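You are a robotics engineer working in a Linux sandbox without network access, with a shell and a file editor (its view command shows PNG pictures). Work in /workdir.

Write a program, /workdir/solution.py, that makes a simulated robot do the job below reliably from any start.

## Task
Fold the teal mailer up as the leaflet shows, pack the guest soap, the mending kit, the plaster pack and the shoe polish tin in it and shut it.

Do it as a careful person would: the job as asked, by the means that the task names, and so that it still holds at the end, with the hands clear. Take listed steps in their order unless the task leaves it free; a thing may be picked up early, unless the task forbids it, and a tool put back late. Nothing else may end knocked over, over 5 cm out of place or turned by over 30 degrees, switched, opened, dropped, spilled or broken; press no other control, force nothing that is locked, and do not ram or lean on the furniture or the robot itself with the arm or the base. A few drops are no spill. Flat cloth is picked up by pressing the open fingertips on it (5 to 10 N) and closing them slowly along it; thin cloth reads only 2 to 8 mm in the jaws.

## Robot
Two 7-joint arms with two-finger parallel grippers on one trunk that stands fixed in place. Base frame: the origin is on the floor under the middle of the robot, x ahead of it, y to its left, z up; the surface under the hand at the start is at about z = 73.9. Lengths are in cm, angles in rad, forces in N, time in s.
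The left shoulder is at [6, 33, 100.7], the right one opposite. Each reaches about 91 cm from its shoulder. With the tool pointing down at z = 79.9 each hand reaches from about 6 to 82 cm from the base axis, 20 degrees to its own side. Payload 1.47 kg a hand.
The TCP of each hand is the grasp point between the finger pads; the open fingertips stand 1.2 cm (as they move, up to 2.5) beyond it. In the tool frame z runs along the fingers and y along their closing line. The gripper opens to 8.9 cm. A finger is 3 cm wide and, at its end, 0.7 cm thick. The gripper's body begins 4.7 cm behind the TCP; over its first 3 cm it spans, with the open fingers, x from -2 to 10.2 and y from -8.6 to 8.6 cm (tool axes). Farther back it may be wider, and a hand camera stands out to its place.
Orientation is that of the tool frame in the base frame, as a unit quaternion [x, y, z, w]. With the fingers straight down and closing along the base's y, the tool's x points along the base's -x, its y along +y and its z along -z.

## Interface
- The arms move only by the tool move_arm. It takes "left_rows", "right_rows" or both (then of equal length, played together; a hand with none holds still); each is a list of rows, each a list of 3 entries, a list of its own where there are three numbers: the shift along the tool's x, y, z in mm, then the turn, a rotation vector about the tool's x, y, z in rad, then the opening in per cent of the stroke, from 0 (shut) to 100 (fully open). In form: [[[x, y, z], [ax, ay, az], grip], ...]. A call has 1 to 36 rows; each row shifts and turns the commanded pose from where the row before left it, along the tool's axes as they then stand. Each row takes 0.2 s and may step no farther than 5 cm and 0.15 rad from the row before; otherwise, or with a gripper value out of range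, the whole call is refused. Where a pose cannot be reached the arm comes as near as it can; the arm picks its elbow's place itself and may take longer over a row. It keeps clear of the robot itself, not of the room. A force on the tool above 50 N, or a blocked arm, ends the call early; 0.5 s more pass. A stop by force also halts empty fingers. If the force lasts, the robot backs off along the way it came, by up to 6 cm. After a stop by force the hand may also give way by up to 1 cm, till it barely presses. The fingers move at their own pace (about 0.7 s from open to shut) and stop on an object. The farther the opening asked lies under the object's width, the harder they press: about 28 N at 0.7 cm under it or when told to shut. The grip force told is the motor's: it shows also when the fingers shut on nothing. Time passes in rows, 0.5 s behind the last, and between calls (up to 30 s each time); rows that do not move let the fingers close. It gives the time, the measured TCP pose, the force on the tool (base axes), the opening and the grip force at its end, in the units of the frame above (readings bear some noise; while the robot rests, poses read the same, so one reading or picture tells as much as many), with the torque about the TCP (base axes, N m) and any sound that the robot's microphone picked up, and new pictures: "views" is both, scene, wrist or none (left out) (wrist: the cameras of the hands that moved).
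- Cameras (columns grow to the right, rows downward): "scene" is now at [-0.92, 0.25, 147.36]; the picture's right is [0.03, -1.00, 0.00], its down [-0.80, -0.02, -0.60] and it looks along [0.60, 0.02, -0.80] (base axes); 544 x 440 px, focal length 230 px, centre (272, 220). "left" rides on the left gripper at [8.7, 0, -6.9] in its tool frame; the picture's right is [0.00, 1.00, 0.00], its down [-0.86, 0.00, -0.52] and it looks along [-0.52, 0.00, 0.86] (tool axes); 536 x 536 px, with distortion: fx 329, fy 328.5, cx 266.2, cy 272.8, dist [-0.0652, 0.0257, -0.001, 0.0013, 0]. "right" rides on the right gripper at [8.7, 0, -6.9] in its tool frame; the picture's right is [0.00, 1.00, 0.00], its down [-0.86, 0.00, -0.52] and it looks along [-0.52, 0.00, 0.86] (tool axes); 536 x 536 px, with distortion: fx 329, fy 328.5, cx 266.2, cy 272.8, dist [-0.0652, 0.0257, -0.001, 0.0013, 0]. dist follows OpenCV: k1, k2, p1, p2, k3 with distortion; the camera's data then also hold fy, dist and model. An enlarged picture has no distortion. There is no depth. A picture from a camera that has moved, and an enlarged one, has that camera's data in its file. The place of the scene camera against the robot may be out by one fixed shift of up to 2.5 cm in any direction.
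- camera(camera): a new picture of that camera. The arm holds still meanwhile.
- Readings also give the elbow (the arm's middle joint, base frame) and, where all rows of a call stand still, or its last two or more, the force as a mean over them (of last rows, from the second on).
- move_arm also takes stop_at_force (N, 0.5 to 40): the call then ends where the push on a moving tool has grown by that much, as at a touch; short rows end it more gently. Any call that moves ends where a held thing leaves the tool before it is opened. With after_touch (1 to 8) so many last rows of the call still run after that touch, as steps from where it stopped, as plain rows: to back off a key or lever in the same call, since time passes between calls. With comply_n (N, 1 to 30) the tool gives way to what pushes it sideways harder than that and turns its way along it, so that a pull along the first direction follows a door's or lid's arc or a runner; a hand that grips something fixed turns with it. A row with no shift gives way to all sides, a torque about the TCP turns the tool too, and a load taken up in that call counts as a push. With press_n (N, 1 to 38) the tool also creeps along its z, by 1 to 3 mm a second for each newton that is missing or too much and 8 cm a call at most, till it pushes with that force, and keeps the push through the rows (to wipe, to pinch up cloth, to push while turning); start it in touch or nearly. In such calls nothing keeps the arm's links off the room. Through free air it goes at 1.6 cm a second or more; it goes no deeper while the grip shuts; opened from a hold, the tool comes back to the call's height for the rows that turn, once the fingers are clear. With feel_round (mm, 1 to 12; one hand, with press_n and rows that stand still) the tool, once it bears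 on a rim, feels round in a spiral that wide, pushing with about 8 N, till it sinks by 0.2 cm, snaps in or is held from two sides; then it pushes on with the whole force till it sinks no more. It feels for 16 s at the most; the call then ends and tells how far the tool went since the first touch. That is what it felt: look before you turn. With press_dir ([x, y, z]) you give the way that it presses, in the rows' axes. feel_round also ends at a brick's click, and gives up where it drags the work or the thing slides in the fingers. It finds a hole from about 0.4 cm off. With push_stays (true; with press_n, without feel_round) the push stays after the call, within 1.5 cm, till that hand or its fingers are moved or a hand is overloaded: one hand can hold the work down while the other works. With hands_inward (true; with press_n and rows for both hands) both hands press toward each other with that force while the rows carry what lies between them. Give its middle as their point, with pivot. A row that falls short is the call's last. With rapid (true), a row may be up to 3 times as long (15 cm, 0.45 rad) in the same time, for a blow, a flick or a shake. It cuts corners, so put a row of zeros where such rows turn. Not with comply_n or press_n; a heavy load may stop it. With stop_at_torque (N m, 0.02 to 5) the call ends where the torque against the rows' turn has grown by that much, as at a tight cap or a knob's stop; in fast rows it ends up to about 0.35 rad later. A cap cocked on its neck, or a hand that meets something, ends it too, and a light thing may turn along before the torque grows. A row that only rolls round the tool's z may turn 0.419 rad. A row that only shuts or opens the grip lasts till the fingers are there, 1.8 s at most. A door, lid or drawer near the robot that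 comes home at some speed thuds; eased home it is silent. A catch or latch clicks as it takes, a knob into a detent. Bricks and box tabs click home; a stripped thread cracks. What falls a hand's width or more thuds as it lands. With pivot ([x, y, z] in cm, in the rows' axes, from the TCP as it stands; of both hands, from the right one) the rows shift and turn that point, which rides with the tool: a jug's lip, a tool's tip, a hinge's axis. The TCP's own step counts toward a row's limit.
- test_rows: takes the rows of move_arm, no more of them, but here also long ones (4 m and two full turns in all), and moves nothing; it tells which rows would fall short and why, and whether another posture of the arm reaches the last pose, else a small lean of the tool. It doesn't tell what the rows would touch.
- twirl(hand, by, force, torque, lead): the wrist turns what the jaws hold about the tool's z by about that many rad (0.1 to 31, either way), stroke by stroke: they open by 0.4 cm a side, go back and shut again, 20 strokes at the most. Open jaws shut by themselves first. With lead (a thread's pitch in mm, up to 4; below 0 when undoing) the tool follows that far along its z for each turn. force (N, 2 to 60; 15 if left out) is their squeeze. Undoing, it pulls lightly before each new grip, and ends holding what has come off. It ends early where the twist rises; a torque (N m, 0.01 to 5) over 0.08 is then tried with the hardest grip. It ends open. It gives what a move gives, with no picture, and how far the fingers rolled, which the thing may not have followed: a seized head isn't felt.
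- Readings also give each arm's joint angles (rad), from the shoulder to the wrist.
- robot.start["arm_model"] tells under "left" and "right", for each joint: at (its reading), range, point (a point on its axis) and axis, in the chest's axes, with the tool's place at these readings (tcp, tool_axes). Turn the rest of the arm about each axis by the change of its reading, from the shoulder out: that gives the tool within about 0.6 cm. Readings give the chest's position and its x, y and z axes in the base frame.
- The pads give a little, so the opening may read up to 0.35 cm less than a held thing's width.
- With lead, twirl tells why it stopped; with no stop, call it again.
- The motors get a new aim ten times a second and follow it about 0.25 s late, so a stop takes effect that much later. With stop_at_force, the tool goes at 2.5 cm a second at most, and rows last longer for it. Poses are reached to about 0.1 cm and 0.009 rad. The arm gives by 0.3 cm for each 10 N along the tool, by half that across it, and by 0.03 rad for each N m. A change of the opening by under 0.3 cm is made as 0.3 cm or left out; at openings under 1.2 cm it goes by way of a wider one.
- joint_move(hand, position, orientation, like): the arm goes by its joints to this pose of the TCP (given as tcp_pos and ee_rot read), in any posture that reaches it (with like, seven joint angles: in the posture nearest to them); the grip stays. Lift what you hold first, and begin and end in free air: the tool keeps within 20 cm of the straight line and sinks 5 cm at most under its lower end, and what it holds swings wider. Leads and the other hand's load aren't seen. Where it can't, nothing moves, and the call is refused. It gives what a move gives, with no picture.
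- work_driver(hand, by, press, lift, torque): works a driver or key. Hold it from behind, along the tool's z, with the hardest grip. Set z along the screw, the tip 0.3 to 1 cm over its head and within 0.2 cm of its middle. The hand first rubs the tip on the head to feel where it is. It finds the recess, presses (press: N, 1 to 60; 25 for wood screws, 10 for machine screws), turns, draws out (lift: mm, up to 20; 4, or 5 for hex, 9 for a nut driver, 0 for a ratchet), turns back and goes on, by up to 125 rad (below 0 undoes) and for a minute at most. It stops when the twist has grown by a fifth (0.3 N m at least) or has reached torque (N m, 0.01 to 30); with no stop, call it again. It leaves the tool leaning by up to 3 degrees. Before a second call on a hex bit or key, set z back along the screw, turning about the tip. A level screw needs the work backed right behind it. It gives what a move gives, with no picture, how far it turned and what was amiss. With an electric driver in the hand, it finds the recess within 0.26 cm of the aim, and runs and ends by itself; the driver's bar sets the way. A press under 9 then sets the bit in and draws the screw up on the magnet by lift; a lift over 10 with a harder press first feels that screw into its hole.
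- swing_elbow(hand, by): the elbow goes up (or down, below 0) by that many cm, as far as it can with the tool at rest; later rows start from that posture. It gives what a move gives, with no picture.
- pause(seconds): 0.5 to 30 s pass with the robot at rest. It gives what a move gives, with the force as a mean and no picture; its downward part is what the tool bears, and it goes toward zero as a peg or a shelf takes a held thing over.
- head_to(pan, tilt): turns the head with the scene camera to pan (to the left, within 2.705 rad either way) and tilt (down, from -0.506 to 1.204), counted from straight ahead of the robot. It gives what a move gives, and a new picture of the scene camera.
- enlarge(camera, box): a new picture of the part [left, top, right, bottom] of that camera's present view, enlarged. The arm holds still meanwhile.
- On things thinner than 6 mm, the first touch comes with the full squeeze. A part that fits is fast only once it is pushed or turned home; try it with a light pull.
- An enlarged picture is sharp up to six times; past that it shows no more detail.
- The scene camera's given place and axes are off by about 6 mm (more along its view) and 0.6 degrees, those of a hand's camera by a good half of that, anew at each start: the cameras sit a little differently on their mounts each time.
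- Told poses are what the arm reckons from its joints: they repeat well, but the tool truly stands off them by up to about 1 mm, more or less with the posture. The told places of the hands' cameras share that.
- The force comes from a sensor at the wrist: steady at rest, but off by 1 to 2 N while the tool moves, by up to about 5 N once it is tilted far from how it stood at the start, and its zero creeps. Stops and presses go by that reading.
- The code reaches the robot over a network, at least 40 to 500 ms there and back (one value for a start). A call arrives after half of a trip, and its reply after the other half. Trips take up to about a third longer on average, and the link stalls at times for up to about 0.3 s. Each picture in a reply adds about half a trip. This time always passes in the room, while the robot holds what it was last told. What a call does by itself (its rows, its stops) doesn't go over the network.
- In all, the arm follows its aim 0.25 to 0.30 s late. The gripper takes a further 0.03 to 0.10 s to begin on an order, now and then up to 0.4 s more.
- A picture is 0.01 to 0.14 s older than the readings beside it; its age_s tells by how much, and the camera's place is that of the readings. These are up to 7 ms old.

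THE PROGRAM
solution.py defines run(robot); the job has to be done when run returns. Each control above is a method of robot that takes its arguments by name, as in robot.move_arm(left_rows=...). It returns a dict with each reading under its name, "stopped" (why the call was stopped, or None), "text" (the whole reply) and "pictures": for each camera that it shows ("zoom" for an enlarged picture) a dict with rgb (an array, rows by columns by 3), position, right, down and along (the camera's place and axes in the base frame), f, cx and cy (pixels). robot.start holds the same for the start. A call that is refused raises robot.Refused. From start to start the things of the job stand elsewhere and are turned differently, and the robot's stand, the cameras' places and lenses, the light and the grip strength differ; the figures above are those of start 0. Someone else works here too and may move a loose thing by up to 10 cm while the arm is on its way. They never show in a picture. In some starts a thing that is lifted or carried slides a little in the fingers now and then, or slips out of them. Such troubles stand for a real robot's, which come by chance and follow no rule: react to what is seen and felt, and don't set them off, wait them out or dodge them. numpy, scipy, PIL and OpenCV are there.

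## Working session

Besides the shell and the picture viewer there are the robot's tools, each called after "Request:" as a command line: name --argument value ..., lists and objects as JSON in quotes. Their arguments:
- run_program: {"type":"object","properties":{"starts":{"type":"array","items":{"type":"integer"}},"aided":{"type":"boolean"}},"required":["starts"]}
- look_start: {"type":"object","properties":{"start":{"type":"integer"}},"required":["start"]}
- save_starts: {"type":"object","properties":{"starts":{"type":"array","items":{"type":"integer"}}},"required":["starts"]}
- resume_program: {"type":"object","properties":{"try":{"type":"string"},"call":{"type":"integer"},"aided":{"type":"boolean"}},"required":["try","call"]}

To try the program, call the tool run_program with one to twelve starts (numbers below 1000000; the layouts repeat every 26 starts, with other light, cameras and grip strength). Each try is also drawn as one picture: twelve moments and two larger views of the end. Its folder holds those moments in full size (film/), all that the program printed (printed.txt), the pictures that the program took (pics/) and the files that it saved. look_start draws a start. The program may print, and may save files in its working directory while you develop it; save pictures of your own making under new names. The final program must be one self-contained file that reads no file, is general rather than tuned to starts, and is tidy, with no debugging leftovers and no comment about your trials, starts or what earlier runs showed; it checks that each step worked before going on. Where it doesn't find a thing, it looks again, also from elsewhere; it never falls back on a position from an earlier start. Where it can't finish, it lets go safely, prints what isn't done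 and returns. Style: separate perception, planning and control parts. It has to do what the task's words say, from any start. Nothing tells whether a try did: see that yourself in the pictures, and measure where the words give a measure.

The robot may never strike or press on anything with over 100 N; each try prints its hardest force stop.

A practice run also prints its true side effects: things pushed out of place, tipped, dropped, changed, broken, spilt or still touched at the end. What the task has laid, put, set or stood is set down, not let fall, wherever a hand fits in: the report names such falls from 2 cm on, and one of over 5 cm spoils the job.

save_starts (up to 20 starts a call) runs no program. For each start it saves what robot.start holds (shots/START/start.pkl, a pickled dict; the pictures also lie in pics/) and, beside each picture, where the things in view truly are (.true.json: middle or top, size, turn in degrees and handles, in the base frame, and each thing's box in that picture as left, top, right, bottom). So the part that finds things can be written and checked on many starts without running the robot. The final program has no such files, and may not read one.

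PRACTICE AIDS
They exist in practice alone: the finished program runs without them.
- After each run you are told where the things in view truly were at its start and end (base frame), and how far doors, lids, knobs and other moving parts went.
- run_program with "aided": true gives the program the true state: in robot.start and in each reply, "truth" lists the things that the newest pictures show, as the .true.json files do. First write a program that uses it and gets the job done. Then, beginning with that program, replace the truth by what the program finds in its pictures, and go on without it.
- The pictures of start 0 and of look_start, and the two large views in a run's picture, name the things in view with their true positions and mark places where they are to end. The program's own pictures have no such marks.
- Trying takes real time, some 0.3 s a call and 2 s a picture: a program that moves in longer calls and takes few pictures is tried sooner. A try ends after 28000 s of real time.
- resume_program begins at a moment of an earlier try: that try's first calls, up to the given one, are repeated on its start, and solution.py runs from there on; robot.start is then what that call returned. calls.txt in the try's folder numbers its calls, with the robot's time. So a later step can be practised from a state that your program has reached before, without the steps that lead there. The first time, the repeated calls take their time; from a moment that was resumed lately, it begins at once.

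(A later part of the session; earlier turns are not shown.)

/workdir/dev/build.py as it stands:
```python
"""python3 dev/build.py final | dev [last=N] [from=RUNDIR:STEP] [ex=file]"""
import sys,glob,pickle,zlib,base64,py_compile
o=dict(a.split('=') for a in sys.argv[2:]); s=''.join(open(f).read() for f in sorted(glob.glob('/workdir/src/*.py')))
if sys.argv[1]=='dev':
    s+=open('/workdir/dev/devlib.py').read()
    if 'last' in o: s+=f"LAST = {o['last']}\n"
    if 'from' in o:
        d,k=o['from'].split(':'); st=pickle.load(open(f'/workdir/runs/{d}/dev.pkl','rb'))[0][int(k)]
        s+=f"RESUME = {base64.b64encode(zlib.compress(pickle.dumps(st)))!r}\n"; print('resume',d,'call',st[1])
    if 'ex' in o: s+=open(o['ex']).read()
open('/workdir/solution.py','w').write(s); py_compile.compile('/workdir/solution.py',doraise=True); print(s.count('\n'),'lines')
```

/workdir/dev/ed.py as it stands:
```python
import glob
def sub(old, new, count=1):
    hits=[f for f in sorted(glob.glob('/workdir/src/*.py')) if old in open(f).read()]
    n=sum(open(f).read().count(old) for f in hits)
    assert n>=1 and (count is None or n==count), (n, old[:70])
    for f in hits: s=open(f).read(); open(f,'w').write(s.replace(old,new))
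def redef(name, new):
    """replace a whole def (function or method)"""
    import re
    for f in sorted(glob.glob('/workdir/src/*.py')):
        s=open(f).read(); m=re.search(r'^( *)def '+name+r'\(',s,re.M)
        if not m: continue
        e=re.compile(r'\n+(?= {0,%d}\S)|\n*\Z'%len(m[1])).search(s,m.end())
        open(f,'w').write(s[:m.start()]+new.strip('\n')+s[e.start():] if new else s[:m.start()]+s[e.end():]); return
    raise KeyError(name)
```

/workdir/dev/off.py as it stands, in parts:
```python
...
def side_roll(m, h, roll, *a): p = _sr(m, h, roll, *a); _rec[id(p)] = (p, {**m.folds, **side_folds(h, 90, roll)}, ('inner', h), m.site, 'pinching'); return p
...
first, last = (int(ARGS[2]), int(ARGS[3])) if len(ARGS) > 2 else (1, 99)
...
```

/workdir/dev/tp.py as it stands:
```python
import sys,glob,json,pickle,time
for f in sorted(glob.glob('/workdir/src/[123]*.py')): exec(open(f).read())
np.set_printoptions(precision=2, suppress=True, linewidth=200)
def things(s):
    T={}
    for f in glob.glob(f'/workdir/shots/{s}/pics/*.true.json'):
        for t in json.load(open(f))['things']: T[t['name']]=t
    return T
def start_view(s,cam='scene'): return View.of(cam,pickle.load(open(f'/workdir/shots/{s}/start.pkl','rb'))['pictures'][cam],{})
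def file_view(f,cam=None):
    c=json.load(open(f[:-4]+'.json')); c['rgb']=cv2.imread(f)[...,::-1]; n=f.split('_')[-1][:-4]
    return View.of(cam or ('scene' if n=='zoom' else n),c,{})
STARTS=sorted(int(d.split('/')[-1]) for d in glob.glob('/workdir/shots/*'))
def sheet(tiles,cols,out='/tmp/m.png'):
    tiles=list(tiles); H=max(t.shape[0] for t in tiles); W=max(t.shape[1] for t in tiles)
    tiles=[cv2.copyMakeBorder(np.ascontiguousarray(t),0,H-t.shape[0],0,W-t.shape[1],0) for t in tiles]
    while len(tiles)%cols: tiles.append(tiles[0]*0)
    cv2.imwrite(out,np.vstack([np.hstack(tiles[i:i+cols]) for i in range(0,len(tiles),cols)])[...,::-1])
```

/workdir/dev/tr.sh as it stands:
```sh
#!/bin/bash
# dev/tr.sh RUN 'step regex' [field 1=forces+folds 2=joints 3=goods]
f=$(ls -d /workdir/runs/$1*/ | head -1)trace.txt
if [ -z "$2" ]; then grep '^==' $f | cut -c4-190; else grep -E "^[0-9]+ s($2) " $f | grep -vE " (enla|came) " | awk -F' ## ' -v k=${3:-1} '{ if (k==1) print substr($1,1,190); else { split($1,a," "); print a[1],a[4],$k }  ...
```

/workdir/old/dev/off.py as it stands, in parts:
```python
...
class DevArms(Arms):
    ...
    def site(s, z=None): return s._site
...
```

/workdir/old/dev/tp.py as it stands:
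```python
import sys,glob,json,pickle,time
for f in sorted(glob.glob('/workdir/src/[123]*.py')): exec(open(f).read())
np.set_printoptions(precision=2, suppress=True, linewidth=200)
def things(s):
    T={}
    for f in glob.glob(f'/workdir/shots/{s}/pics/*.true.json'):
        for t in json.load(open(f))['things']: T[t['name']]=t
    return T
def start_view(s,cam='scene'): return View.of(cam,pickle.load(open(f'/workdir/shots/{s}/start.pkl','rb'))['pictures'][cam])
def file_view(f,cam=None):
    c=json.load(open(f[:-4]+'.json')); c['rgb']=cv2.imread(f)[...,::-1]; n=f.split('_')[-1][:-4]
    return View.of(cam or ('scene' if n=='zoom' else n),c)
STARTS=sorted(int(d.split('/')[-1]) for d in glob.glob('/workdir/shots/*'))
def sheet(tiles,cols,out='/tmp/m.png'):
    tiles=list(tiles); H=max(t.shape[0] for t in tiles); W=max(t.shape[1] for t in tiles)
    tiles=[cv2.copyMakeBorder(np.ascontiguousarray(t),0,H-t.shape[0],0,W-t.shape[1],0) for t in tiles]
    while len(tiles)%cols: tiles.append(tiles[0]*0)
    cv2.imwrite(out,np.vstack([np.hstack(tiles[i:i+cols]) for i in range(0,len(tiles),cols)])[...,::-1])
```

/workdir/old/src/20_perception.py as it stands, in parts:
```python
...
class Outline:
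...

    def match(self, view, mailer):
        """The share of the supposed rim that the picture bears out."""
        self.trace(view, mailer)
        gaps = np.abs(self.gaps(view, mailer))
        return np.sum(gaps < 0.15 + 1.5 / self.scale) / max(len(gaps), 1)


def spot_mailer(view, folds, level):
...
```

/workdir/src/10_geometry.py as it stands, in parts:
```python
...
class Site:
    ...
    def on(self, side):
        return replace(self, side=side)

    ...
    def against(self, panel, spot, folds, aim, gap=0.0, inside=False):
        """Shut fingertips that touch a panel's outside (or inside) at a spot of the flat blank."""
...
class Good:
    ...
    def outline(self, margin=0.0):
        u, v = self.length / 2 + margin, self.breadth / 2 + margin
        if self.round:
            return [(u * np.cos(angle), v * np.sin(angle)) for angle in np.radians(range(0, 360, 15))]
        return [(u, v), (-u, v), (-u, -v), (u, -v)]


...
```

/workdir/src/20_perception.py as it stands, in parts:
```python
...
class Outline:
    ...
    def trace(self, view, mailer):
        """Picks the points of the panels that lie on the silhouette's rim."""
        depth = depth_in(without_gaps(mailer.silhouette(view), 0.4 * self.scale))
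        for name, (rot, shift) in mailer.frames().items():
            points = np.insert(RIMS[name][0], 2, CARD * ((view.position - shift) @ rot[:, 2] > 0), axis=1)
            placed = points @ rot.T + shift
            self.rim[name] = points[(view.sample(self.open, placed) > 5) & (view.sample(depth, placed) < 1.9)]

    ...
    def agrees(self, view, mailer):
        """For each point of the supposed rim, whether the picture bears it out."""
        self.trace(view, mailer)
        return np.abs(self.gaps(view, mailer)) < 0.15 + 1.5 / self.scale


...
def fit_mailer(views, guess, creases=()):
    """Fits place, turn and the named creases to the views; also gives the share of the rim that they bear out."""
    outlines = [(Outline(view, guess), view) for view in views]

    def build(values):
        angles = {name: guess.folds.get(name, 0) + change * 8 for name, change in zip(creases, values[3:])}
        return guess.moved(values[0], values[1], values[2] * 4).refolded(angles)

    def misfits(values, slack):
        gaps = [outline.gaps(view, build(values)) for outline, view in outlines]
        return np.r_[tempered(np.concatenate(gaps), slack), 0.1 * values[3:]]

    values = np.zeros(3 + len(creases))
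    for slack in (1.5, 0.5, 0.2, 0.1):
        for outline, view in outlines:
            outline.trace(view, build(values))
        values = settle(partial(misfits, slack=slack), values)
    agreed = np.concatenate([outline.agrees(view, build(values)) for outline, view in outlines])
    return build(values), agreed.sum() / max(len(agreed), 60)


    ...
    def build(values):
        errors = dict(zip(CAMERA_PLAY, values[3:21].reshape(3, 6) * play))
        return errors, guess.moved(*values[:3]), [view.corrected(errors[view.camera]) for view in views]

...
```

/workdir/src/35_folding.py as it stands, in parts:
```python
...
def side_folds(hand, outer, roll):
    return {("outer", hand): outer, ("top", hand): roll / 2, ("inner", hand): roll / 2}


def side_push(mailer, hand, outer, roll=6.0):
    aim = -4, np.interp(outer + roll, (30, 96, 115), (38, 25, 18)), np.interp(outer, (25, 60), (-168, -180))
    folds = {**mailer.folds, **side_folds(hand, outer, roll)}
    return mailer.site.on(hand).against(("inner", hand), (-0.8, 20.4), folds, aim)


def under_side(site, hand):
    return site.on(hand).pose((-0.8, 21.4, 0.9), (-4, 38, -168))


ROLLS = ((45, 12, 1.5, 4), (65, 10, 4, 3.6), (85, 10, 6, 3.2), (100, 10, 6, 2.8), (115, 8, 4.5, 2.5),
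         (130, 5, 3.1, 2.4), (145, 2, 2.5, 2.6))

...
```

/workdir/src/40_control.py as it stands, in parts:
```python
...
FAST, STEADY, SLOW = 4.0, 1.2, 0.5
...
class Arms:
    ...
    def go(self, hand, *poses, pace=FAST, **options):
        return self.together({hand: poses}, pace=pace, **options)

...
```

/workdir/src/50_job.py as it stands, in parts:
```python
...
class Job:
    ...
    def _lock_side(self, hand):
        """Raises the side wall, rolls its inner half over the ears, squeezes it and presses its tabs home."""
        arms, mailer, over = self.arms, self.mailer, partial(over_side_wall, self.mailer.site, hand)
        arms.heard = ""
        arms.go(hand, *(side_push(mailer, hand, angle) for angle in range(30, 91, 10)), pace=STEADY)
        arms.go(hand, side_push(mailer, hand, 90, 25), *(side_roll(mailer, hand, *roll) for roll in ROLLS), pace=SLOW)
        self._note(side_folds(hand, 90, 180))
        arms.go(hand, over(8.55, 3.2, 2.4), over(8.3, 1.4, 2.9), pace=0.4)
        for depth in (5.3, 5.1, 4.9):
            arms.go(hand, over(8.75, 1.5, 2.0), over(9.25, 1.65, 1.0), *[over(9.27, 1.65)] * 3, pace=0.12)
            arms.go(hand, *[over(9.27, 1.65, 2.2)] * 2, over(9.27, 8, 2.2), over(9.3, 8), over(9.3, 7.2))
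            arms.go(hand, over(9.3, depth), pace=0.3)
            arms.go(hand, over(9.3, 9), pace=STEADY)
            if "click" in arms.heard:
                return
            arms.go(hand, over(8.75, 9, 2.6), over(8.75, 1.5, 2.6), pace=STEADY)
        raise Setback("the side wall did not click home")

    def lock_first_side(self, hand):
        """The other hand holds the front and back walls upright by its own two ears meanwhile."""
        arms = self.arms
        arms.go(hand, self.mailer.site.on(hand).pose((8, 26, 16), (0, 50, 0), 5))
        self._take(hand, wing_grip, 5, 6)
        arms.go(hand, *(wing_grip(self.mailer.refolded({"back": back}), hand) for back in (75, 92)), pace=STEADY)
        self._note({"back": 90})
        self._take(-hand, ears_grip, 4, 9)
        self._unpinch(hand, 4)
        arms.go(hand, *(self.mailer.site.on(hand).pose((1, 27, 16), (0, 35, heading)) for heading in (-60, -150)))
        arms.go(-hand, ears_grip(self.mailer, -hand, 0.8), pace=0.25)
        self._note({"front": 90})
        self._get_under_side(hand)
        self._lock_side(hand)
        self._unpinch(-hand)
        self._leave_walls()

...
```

```bash
cd /workdir && python3 - <<'EOF'
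exec(open('/workdir/dev/ed.py').read())
redef('side_push','''
def side_push(mailer, hand, outer, roll=6.0):
    aim = -4, np.interp(outer + roll, (30, 96), (38, 25)), np.interp(outer, (25, 60), (-168, -180))
    return mailer.site.on(hand).against(("inner", hand), (-0.8, 20.4), side_folds(hand, outer, roll), aim)


def top_push(mailer, hand, angle):
    """Close above the wall's two upper creases, where the lower one has much the longer lever and gives first."""
    folds = {("outer", hand): 90, ("top", hand): angle, ("inner", hand): 5}
    aim = -4, np.interp(angle, (0, 55), (27, 12)), -180
    return mailer.site.on(hand).against(("inner", hand), (-0.8, np.interp(angle, (30, 55), (17.8, 18.4))), folds, aim)
''')
sub("ROLLS = ((45, 12, 1.5, 4), (65, 10, 4, 3.6), (85, 10, 6, 3.2), (100, 10, 6, 2.8), (115, 8, 4.5, 2.5),\n         (130, 5, 3.1, 2.4), (145, 2, 2.5, 2.6))",
    "ROLLS = ((72, 10, 3.5, 2.6), (85, 10, 6, 2.9), (100, 10, 6, 2.8), (115, 8, 4.5, 2.5), (130, 5, 3.1, 2.4), (145, 2, 2.5, 2.6))")
sub("        arms.go(hand, side_push(mailer, hand, 90, 25), *(side_roll(mailer, hand, *roll) for roll in ROLLS), pace=SLOW)",
"""        arms.go(hand, *(top_push(mailer, hand, angle) for angle in (0, 20, 40, 55)), pace=SLOW)
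        arms.go(hand, *(side_roll(mailer, hand, *roll) for roll in ROLLS), pace=SLOW)""")
EOF
python3 dev/off.py 40 0 6 7; python3 dev/build.py dev from=036_start5:6
```

```text
bench [52.  0. 74.] 0.0
6 locking the left wall 6s
  lock_first_s 328 l[ J7:0.05] 
  lock_first_s 329  r.link/front earR:-0.1@0 r.link/back earR:0.1@0
  _get_under_s 294 l[ J7:0.03] r.link/front earR:-0.1@0 r.link/back earR:0.1@0
  _get_under_s 297 l[ J7:0.15] 
  _lock_side 308  l.link/outerL:0.2@1 l.link/topL:0.2@1
  _lock_side 310  l.link/topL:-0.1@2 l.link/outerL:-0.0@2 l.link/front earL:-0.0@2 l.link/innerL:-0.0@2
7 locking the right wall 90s
  _get_under_s 294 r[ J7:0.11] 
  _lock_side 308  r.link/outerR:0.2@1 r.link/topR:0.2@1
  _lock_side 310  r.link/topR:-0.1@2 r.link/outerR:-0.0@2 r.link/front earR:-0.0@2 r.link/innerR:-0.0@2
153s
resume 036_start5 call 109
1594 lines
```

```bash
cd /workdir && python3 - <<'EOF'
exec(open('/workdir/dev/ed.py').read())
sub("(-168, -180)","(-158, -180)")
sub("(-0.8, 21.4, 0.9), (-4, 38, -168)","(-0.8, 21.2, 1.0), (-4, 38, -158)")
sub("for heading in (-60, -150)","for heading in (-60, -145)")
sub('''    agreed = np.concatenate([outline.agrees(view, build(values)) for outline, view in outlines])
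    return build(values), agreed.sum() / max(len(agreed), 60)''','''    return build(values), max(outline.match(view, build(values)) for outline, view in outlines)''')
sub("also gives the share of the rim that they bear out.","also gives how well the best of them then matches.")
redef('agrees','''
    def match(self, view, mailer):
        """The share of the supposed rim that the picture bears out."""
        self.trace(view, mailer)
        gaps = np.abs(self.gaps(view, mailer))
        return np.sum(gaps < 0.15 + 1.5 / self.scale) / max(len(gaps), 80)
''')
EOF
python3 dev/build.py dev from=036_start5:6
```

```text
resume 036_start5 call 109
1594 lines
```

Request:
resume_program --try "036_start5" --call 109 --aided true

```text
start 5: the program ran to its end; ended at 515 s after 122 calls; force stops 0; side effects: none; picture: runs/037_start5/film.png
truly, at the start (base frame, cm): teal mailer middle [49.5, 0.8, 74.7], turned -83.0 degrees; guest soap middle [49.1, 38.0, 75.4], turned -96.0 degrees; teal mailer inside top [49.9, 0.8, 74.8], turned -83.0 degrees; mending kit middle [61.7, 39.1, 75.4], turned -28.0 degrees; plaster pack middle [46.4, -35.4, 75.4], turned 122.0 degrees; shoe polish tin middle [41.4, -20.6, 75.4], turned -130.0 degrees; teal mailer right inner wall middle [52.0, -18.4, 74.7], turned to 0.0 degrees (shut 90.0, open 0.0); teal mailer left inner wall middle [47.1, 20.0, 74.7], turned to 0.0 degrees (shut 90.0, open 0.0); teal mailer right wall top middle [51.5, -15.1, 74.7], turned to 0.0 degrees (shut 90.0, open 0.0); teal mailer left wall top middle [47.5, 16.7, 74.7], turned to 0.0 degrees (shut 90.0, open 0.0); teal mailer right outer wall middle [51.1, -11.8, 74.7], turned to -0.0 degrees (shut 90.0, open 0.0); teal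 mailer right front ear middle [42.7, -11.8, 74.7], turned to -0.0 degrees (shut 90.0, open 0.0); teal mailer left outer wall middle [48.0, 13.3, 74.7], turned to -0.0 degrees (shut 90.0, open 0.0); teal mailer left back ear middle [56.3, 13.4, 74.7], turned to 0.0 degrees (shut 90.0, open 0.0); teal mailer right back ear middle [59.2, -9.7, 74.7], turned to 0.0 degrees (shut 90.0, open 0.0); teal mailer left front ear middle [39.8, 11.3, 74.7], turned to -0.0 degrees (shut 90.0, open 0.0)
truly, at the end (base frame, cm): teal mailer middle [50.0, 0.2, 74.7], turned -88.0 degrees; guest soap middle [52.7, 4.7, 75.7], turned 91.0 degrees; teal mailer inside top [50.4, 0.2, 74.8], turned -88.0 degrees; mending kit middle [48.2, 3.9, 75.7], turned -86.0 degrees; plaster pack middle [52.8, -3.5, 75.7], turned -88.0 degrees; shoe polish tin middle [44.0, -19.9, 76.9], turned -161.0 degrees; teal mailer right wall top middle [50.3, -9.0, 80.8], turned to 91.4 degrees (shut 90.0, open 0.0); teal mailer right front ear middle [47.3, -9.1, 77.6], turned to 89.5 degrees (shut 90.0, open 0.0); teal mailer right lid wing middle [54.4, -8.3, 86.4], turned to 83.6 degrees (shut 90.0, open 0.0); teal mailer right outer wall middle [50.3, -9.4, 77.8], turned to 89.5 degrees (shut 90.0, open 0.0); teal mailer right inner wall middle [50.3, -8.7, 77.8], turned to 87.9 degrees (shut 90.0, open 0.0); teal mailer front wall middle [44.6, 0.0, 77.7], turned to 89.6 degrees (shut 90.0, open 0.0); teal mailer lid middle [56.3, 0.4, 85.9], turned to -11.3 degrees (shut 90.0, open 0.0); teal mailer tuck flap middle [55.4, 0.4, 93.0], turned to 55.2 degrees (shut 90.0, open 0.0); teal mailer back wall middle [55.4, 0.4, 77.8], turned to 90.4 degrees (shut 90.0, open 0.0); teal mailer left wall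 top middle [49.7, 9.5, 80.8], turned to 86.7 degrees (shut 90.0, open 0.0)
truly, parts that move: teal mailer right inner wall turns from 90 (shut) to 0 (open) degrees: 0 at the start, 0 to 108.7 on the way, 87.9 at the end; teal mailer left inner wall turns from 90 (shut) to 0 (open) degrees: 0 at the start, 0 to 109.3 on the way, 92.6 at the end; teal mailer right wall top turns from 90 (shut) to 0 (open) degrees: 0 at the start, 0 to 99.4 on the way, 91.4 at the end; teal mailer left wall top turns from 90 (shut) to 0 (open) degrees: 0 at the start, 0 to 89.2 on the way, 86.7 at the end; teal mailer right outer wall turns from 90 (shut) to 0 (open) degrees: -0 at the start, -0 to 90.5 on the way, 89.5 at the end; teal mailer right front ear turns from 90 (shut) to 0 (open) degrees: -0 at the start, -13.7 to 170.3 on the way, 89.5 at the end; teal mailer left outer wall turns from 90 (shut) to 0 (open) degrees: -0 at the start, -0 to 90.4 on the way, 89.6 at the end; teal mailer left back ear turns from 90 (shut) to 0 (open) degrees: 0 at the start, -1.1 to 166.2 on the way, 89.5 at the end
SETBACK 12 an arm stopped short: stopped in row 13 (right hand): the held thing left the tool; the commanded pose is now the measured one
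```

```bash
cd /workdir && cat > dev/t <<'EOF'
#!/bin/bash
# dev/t RUN steps [field] : compact trace
/workdir/dev/tr.sh "$@" | sed -E 's/ s[0-9]+ (move|join|fit)/ /; s/ t[0-9]+ / /; s/F-?[01],-?[01],-?[01]w/w/g; s/:1([0-9]{3})/:\1/; s/ [lr](BE|FE|OUT|IN|TOP)=(8[7-9]|9[0-2])//g; s/ [lr]w0.00//g; s/the commanded.*//' | cut -c1-170
EOF
chmod +x dev/t; dev/t 037_start5 '6|7|8'
```

```text
111  lock_first_side:414 lw4.99 M[49.5,0.2,74.7]y1t0 B=50 LID=-12 lBE=85 
112  _take:215 lw4.99 M[49.5,0.2,74.7]y1t0 B=50 F=79 LID=-12 lBE=85 
114 2 m0.83 d-0.0,0.1,0  0.1s
115  _pinch:223 lw0.29 M[49.5,0.2,74.8]y1t2 B=50 LID=-13 lBE=85 
116  lock_first_side:416 lF-1,1,-2w0.29 M[49.0,0.2,74.8]y2t1 B=87 F=78 LID=-6 lBE=85 
117  _take:215 lF-1,2,-1w0.29 rw3.96 M[49.0,0.2,74.8]y2t1 LID=-6 lBE=85 rBE=84 
119 2 m0.91 d0.2,-0.1,0  0.1s
120  _pinch:223 lw0.29 rw0.31 M[49.0,0.2,74.8]y2t1 B=87 F=78 lBE=85 
121  _unpinch:229 lF-1,1,-2w4.01 rw0.29 M[49.0,0.2,74.8]y2t1 B=87 F=78 LID=-10 
122  lock_first_side:420 rw0.29 M[49.0,0.1,74.8]y2t1 B=87 F=78 LID=-10 
123  lock_first_side:421 rF-3,-4,16w0.31 M[49.0,0.2,74.7]y2t0 B=93 F=85 LID=-10 
124  _get_under_side:386 rF-4,-4,16w0.31 M[49.0,0.1,75.7]y2t6 B=93 F=86 rOUT=6 
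125  _get_under_side:389 lF-1,4,0w0.00 rF-3,-3,16w0.31 M[49.0,0.1,75.7]y2t6 F=86 lIN=4 lOUT=2 lTOP=4 rOUT=6 
126  _get_under_side:390 lF-1,2,-1w0.00 rF-1,-2,15w0.31 M[49.0,0.2,74.7]y2t0 B=92 F=86 lIN=9 lOUT=21 lTOP=10 
127  _lock_side:396 rF0,-1,12w0.31 M[49.0,0.2,74.7]y2t0 lIN=7 lOUT=86 lTOP=8 
128  _lock_side:397 lF-2,3,2w0.00 rF0,-1,13w0.31 M[49.0,0.2,74.7]y2t0 lIN=14 lTOP=42 lW=-5 
129  _lock_side:398 lF0,2,3w2.57 rF-1,-2,13w0.31 M[49.0,0.2,74.7]y2t0 lIN=52 lTOP=84 
130  _lock_side:400 lF-2,1,0w2.95 rF-1,-2,13w0.31 M[49.0,0.2,74.7]y2t0 F=87 lIN=68 
131  _lock_side:402 lF0,3,-1w0.91 rF-1,-1,13w0.31 M[49.0,0.2,74.7]y2t0 lIN=109 lTOP=71 
132  _lock_side:403 rF0,-1,12w0.31 M[49.0,0.2,74.7]y2t0 lIN=108 lTOP=71 
133  _lock_side:404 lF-4,6,22w0.00 rF0,-1,12w0.31 M[49.0,0.2,74.7]y2t0 heard: click, click
134  _lock_side:405 rF0,-1,12w0.31 M[49.0,0.2,74.7]y2t0 
135  _unpinch:229 rw3.00 M[49.0,0.3,74.7]y2t0 rBE=84 
136  _leave_walls:436 M[49.0,0.3,74.7]y2t0 rBE=84 
137  rest:204 rF0,2,1w0.00 M[49.0,0.3,74.7]y2t0 
138 1 m0.99 d0.4,-0.0,0 LID=-10(-10) 0.1s
139  _take:215 lw2.83 M[49.0,0.3,74.7]y2t0 B=91 F=88 LID=-15 
141 2 m0.95 d0.3,0.2,0  0.1s
142  _pinch:223 lw0.96 M[49.0,0.4,74.7]y2t0 B=91 F=88 LID=-15 
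143  _get_under_side:386 lw0.96 M[49.1,0.5,75.8]y2t7 B=91 F=88 
144  _get_under_side:389 lF0,3,1w0.96 rF1,-2,0w0.00 M[49.1,0.6,75.7]y2t6 F=88 rIN=2 rOUT=3 rTOP=2 
145  _get_under_side:390 lw0.96 M[49.1,0.3,74.9]y2t1 F=88 rIN=7 rOUT=22 rTOP=8 
146  _lock_side:396 lw0.96 M[49.0,0.4,74.8]y2t1 rIN=6 rTOP=7 
147  _lock_side:397 lF-1,2,1w0.96 M[49.0,0.5,74.7]y2t0 rIN=10 rTOP=47 
148  _lock_side:398 lw0.96 rF1,1,2w2.52 M[49.0,0.4,74.7]y2t0 rIN=34 rTOP=99 stopped in row 14 (right hand): the
149  _lock_side:398 lF-3,2,3w0.96 rF0,-1,6w2.52 M[49.2,0.4,74.7]y2t0 rIN=36 rTOP=99 
150  _lock_side:400 lF-2,0,3w0.96 rF1,-1,3w2.88 M[49.3,0.4,74.7]y2t0 rIN=59 rTOP=99 
151  _lock_side:402 lF-1,0,3w0.96 rF2,1,0w0.91 M[49.2,0.4,74.7]y2t0 rIN=109 rTOP=72 
152  _lock_side:403 lF0,0,3w0.96 M[49.3,0.4,74.7]y2t0 rIN=100 rTOP=80 
153  _lock_side:404 lF1,0,3w0.96 rF-6,-6,25w0.00 M[49.3,0.4,74.7]y2t0 heard: click, click
154  _lock_side:405 lF-1,1,5w0.96 M[49.2,0.4,74.7]y2t0 
155  _unpinch:229 lw3.05 M[49.2,0.4,74.7]y2t0 lIN=93 
156  _leave_walls:436 M[49.2,0.4,74.7]y2t0 lIN=93 
157  rest:204 M[49.2,0.4,74.7]y2t0 lIN=93 
158 1 m0.99 d0.4,0.0,0 LID=-11(-15) 0.1s
159  _take:215 rw4.03 M[49.2,0.4,74.7]y2t0 B=90 F=89 LID=-15 
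161 2 m0.99 d0.4,0.0,-0  0.1s
162  _pinch:223 rw0.29 M[49.5,0.4,74.7]y1t0 B=90 F=90 LID=-14 
163  fold_tuck_and_wings:443 rw0.29 M[49.5,0.4,74.7]y1t0 B=90 F=90 LID=-14 
164  _take:215 lw5.95 rw0.29 M[49.5,0.4,74.7]y1t0 B=90 F=90 
166 2 m0.88 d0.0,-0.2,1 LID=-14(-14) TUCK=-1(1) 0.2s
167  _pinch:223 lF0,2,0w0.29 rw0.29 M[49.5,0.4,74.7]y1t0 B=90 F=90 LID=-14 
168  fold_tuck_and_wings:446 lF-3,2,-1w0.31 rF2,0,0w0.31 M[49.6,0.4,74.7]y1t0 F=90 LID=-10 TUCK=111 
169  fold_tuck_and_wings:447 lF-1,3,0w0.31 rw0.29 M[49.5,0.3,74.7]y1t0 B=90 F=90 LID=-12 TUCK=56 
170  _unpinch:229 lw0.29 rw3.00 M[49.6,0.2,74.7]y2t0 F=90 LID=-12 TUCK=56 
171  fold_tuck_and_wings:450 lw0.29 M[49.6,0.2,74.7]y2t0 B=90 LID=-12 TUCK=56 lIN=93 
172  _sweep_in:372 lw0.29 M[49.7,0.2,74.7]y2t0 B=90 LID=-12 TUCK=56 lIN=93 
173  _sweep_in:376 lw0.29 M[49.7,0.2,74.7]y2t0 LID=-12 TUCK=56 
174  _sweep_in:377 lF0,2,0w0.29 M[50.1,0.2,74.7]y2t0 B=90 LID=-10 TUCK=54 rW=167 
175  _sweep_in:378 lF0,0,2w0.31 rF2,1,0w0.00 M[50.0,0.3,74.7]y2t0 LID=-10 TUCK=54 rW=86 
176  _sweep_in:380 lF-1,1,2w0.31 M[50.0,0.3,74.7]y1t0 B=90 LID=-10 TUCK=54 lIN=93 rW=85 
177  _pinch:223 lF-2,-1,0w0.31 rF3,2,2w0.29 M[50.0,0.2,74.7]y1t0 B=90 LID=-11 TUCK=54 rW=85 
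178  _unpinch:229 lw1.99 rF2,1,3w0.29 M[49.9,0.2,74.7]y2t0 B=90 LID=-11 TUCK=55 rW=85 
179  _sweep_in:372 rF2,1,3w0.29 M[49.8,0.2,74.7]y2t0 B=90 LID=-11 TUCK=55 rW=85 
180  _sweep_in:376 rF2,1,2w0.29 M[49.8,0.2,74.7]y2t0 LID=-11 TUCK=55 lIN=93 rW=85 
181  _sweep_in:377 lF-3,1,0w0.00 rF2,0,1w0.29 M[49.8,0.2,74.7]y2t0 B=90 LID=-11 TUCK=55 lIN=93 lW=172 rW=85 
182  _sweep_in:378 rF2,1,3w0.29 M[49.9,0.2,74.7]y2t0 LID=-11 TUCK=55 lIN=93 lW=89 rW=85 
183  _sweep_in:380 rF2,2,2w0.29 M[49.8,0.2,74.7]y2t0 B=90 LID=-11 TUCK=55 lW=88 rW=85 
184  _unpinch:229 rF2,1,0w1.99 M[49.8,0.2,74.7]y2t0 LID=-11 TUCK=55 lIN=93 lW=88 rW=85 
185  fold_tuck_and_wings:456 rF1,2,0w0.00 M[49.8,0.2,74.7]y2t0 lIN=93 lW=88 rW=85 
186  rest:204 M[49.8,0.2,74.7]y2t0 lIN=93 lW=88 rW=85 
187 1 m0.98 d0.4,-0.0,0 LID=-7(-11) TUCK=54(55) 0.1s
```

```bash
cd /workdir
dev/t 037_start5 '9|10|11|12' | grep -E "pack|_pick|_rel" | sed -E 's/ (B|F|LID|TUCK|lIN)=[-0-9]+//g' | cut -c1-110; dev/t 037_start5 '9|10|11|12' 3 | grep -E "pack|_rel" | cut -c1-130
```

```text
190  _pick:302 lw8.04 M[49.8,0.2,74.7]y2t0 lW=88 rW=85 
191  _pick:303 lw8.04 M[49.8,0.2,74.7]y2t0 lW=88 rW=85 
192  _pick:304 lw5.59 M[49.8,0.2,74.7]y2t0 lW=88 rW=85 
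193  pack:472 lw5.59 M[49.8,0.2,74.7]y2t0 lW=88 
194  pack:472 lw5.59 M[49.8,0.2,74.7]y2t0 lW=88 
195  pack:474 lF-1,1,3w5.59 M[49.9,0.3,74.7]y1t0 lW=86 
196  _release:312 lw6.31 M[49.9,0.2,74.7]y1t0 lW=86 
197  _release:313 lw6.31 M[49.9,0.2,74.7]y1t0 lW=86 rW=85 
199  pack:479 lw5.21 M[49.9,0.2,74.7]y1t0 lW=86 
203  _pick:302 lw8.64 M[49.9,0.2,74.7]y1t0 lW=86 rW=85 
204  _pick:303 lw8.64 M[49.9,0.2,74.7]y1t0 lW=86 rW=85 
205  _pick:304 lw6.24 M[49.9,0.2,74.7]y1t0 lW=86 rW=85 
206  pack:472 lw6.24 M[49.9,0.2,74.7]y1t0 lW=86 
207  pack:474 lw6.24 M[49.9,0.2,74.7]y1t0 lW=86 
208  _release:312 lw6.91 M[49.9,0.2,74.7]y1t0 lW=86 
209  _release:313 lw6.91 M[49.9,0.2,74.7]y1t0 lW=86 rW=85 
211  pack:479 lw5.81 M[49.9,0.2,74.7]y1t0 lW=86 
215  _pick:302 rw8.83 M[49.9,0.2,74.7]y1t0 lW=86 rW=85 
216  _pick:303 rw8.83 M[49.9,0.2,74.7]y1t0 lW=86 rW=85 
217  _pick:304 rw6.31 M[49.9,0.2,74.7]y1t0 lW=86 rW=85 
218  pack:472 rF0,2,0w6.31 M[49.9,0.2,74.7]y1t0 rW=85 
219  pack:472 rF1,2,-1w6.31 M[49.9,0.2,74.7]y1t0 rW=85 
220  pack:474 rF1,3,1w6.31 M[50.0,0.2,74.7]y2t0 rW=84 
221  _release:312 rF2,2,-1w7.15 M[50.0,0.2,74.7]y2t0 rW=84 
222  _release:313 rF1,2,0w7.15 M[50.0,0.2,74.7]y2t0 lW=86 rW=84 
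224  pack:479 rF1,2,-1w5.88 M[50.0,0.2,74.7]y2t0 rW=84 
228  _pick:302 rw7.20 M[50.0,0.2,74.7]y2t0 rW=84 
229  _pick:303 rw7.20 M[50.0,0.2,74.7]y2t0 lW=86 rW=84 
230  _pick:304 rw4.75 M[50.0,0.2,74.7]y2t0 lW=86 rW=84 
231  pack:472 rF0,2,-1w4.37 M[50.0,0.2,74.7]y2t0 rW=84 stopped in row 13 (right hand): the held thin
193 pack:472 gu[46.4,4.6,84.7]y93t11 me[61.7,39.1,75.4]y-28t0 pl[46.4,-35.4,75.4]y122t0 sh[58.7,-34.1,75.4]y-131t0
194 pack:472 gu[51.8,3.7,78.6]y93t11 me[61.7,39.1,75.4]y-28t0 pl[46.4,-35.4,75.4]y122t0 sh[58.7,-34.1,75.4]y-131t0
195 pack:474 gu[52.6,4.2,76.3]y93t11 me[61.7,39.1,75.4]y-28t0 pl[46.4,-35.4,75.4]y122t0 sh[58.7,-34.1,75.4]y-131t0
196 _release:312 gu[52.6,4.3,75.7]y92t0 me[61.7,39.1,75.4]y-28t0 pl[46.4,-35.4,75.4]y122t0 sh[58.7,-34.1,75.4]y-131t0
197 _release:313 gu[52.6,4.3,75.7]y92t0 me[61.7,39.1,75.4]y-28t0 pl[46.4,-35.4,75.4]y122t0 sh[58.7,-34.1,75.4]y-131t0
199 pack:479 gu[52.6,4.3,75.7]y92t0 me[61.7,39.1,75.4]y-28t0 pl[46.4,-35.4,75.4]y122t0 sh[58.7,-34.1,75.4]y-131t0
206 pack:472 gu[52.6,4.3,75.7]y92t0 me[47.9,3.2,79.1]y-88t11 pl[46.4,-35.4,75.4]y122t0 sh[58.7,-34.1,75.4]y-131t0
207 pack:474 gu[52.6,4.3,75.7]y92t0 me[48.2,3.7,76.5]y-88t11 pl[46.4,-35.4,75.4]y122t0 sh[58.7,-34.1,75.4]y-131t0
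208 _release:312 gu[52.6,4.3,75.7]y92t0 me[48.2,3.9,75.7]y-87t0 pl[46.4,-35.4,75.4]y122t0 sh[58.7,-34.1,75.4]y-131t0
209 _release:313 gu[52.6,4.3,75.7]y92t0 me[48.2,3.9,75.7]y-87t0 pl[46.4,-35.4,75.4]y122t0 sh[58.7,-34.1,75.4]y-131t0
211 pack:479 gu[52.6,4.3,75.7]y92t0 me[48.2,3.9,75.7]y-87t0 pl[46.4,-35.4,75.4]y122t0 sh[58.7,-34.1,75.4]y-131t0
218 pack:472 gu[52.6,4.3,75.7]y92t0 me[48.2,3.9,75.7]y-87t0 pl[50.3,-2.2,82.8]y-88t11 sh[58.7,-34.1,75.4]y-131t0
219 pack:472 gu[52.6,4.3,75.7]y92t0 me[48.2,3.9,75.7]y-87t0 pl[51.9,-2.9,78.8]y-88t11 sh[58.7,-34.1,75.4]y-131t0
220 pack:474 gu[52.7,4.3,75.7]y93t0 me[48.2,3.9,75.7]y-86t0 pl[52.8,-3.3,76.3]y-88t11 sh[58.7,-34.1,75.4]y-131t0
221 _release:312 gu[52.7,4.7,75.7]y91t0 me[48.2,3.9,75.7]y-86t0 pl[52.8,-3.5,75.7]y-88t0 sh[58.7,-34.1,75.4]y-131t0
222 _release:313 gu[52.7,4.7,75.7]y91t0 me[48.2,3.9,75.7]y-86t0 pl[52.8,-3.5,75.7]y-88t0 sh[58.7,-34.1,75.4]y-131t0
224 pack:479 gu[52.7,4.7,75.7]y91t0 me[48.2,3.9,75.7]y-86t0 pl[52.8,-3.5,75.7]y-88t0 sh[58.7,-34.1,75.4]y-131t0
231 pack:472 gu[52.7,4.7,75.7]y91t0 me[48.2,3.9,75.7]y-86t0 pl[52.8,-3.5,75.7]y-88t0 sh[44.1,-19.8,76.9]y-161t91
```

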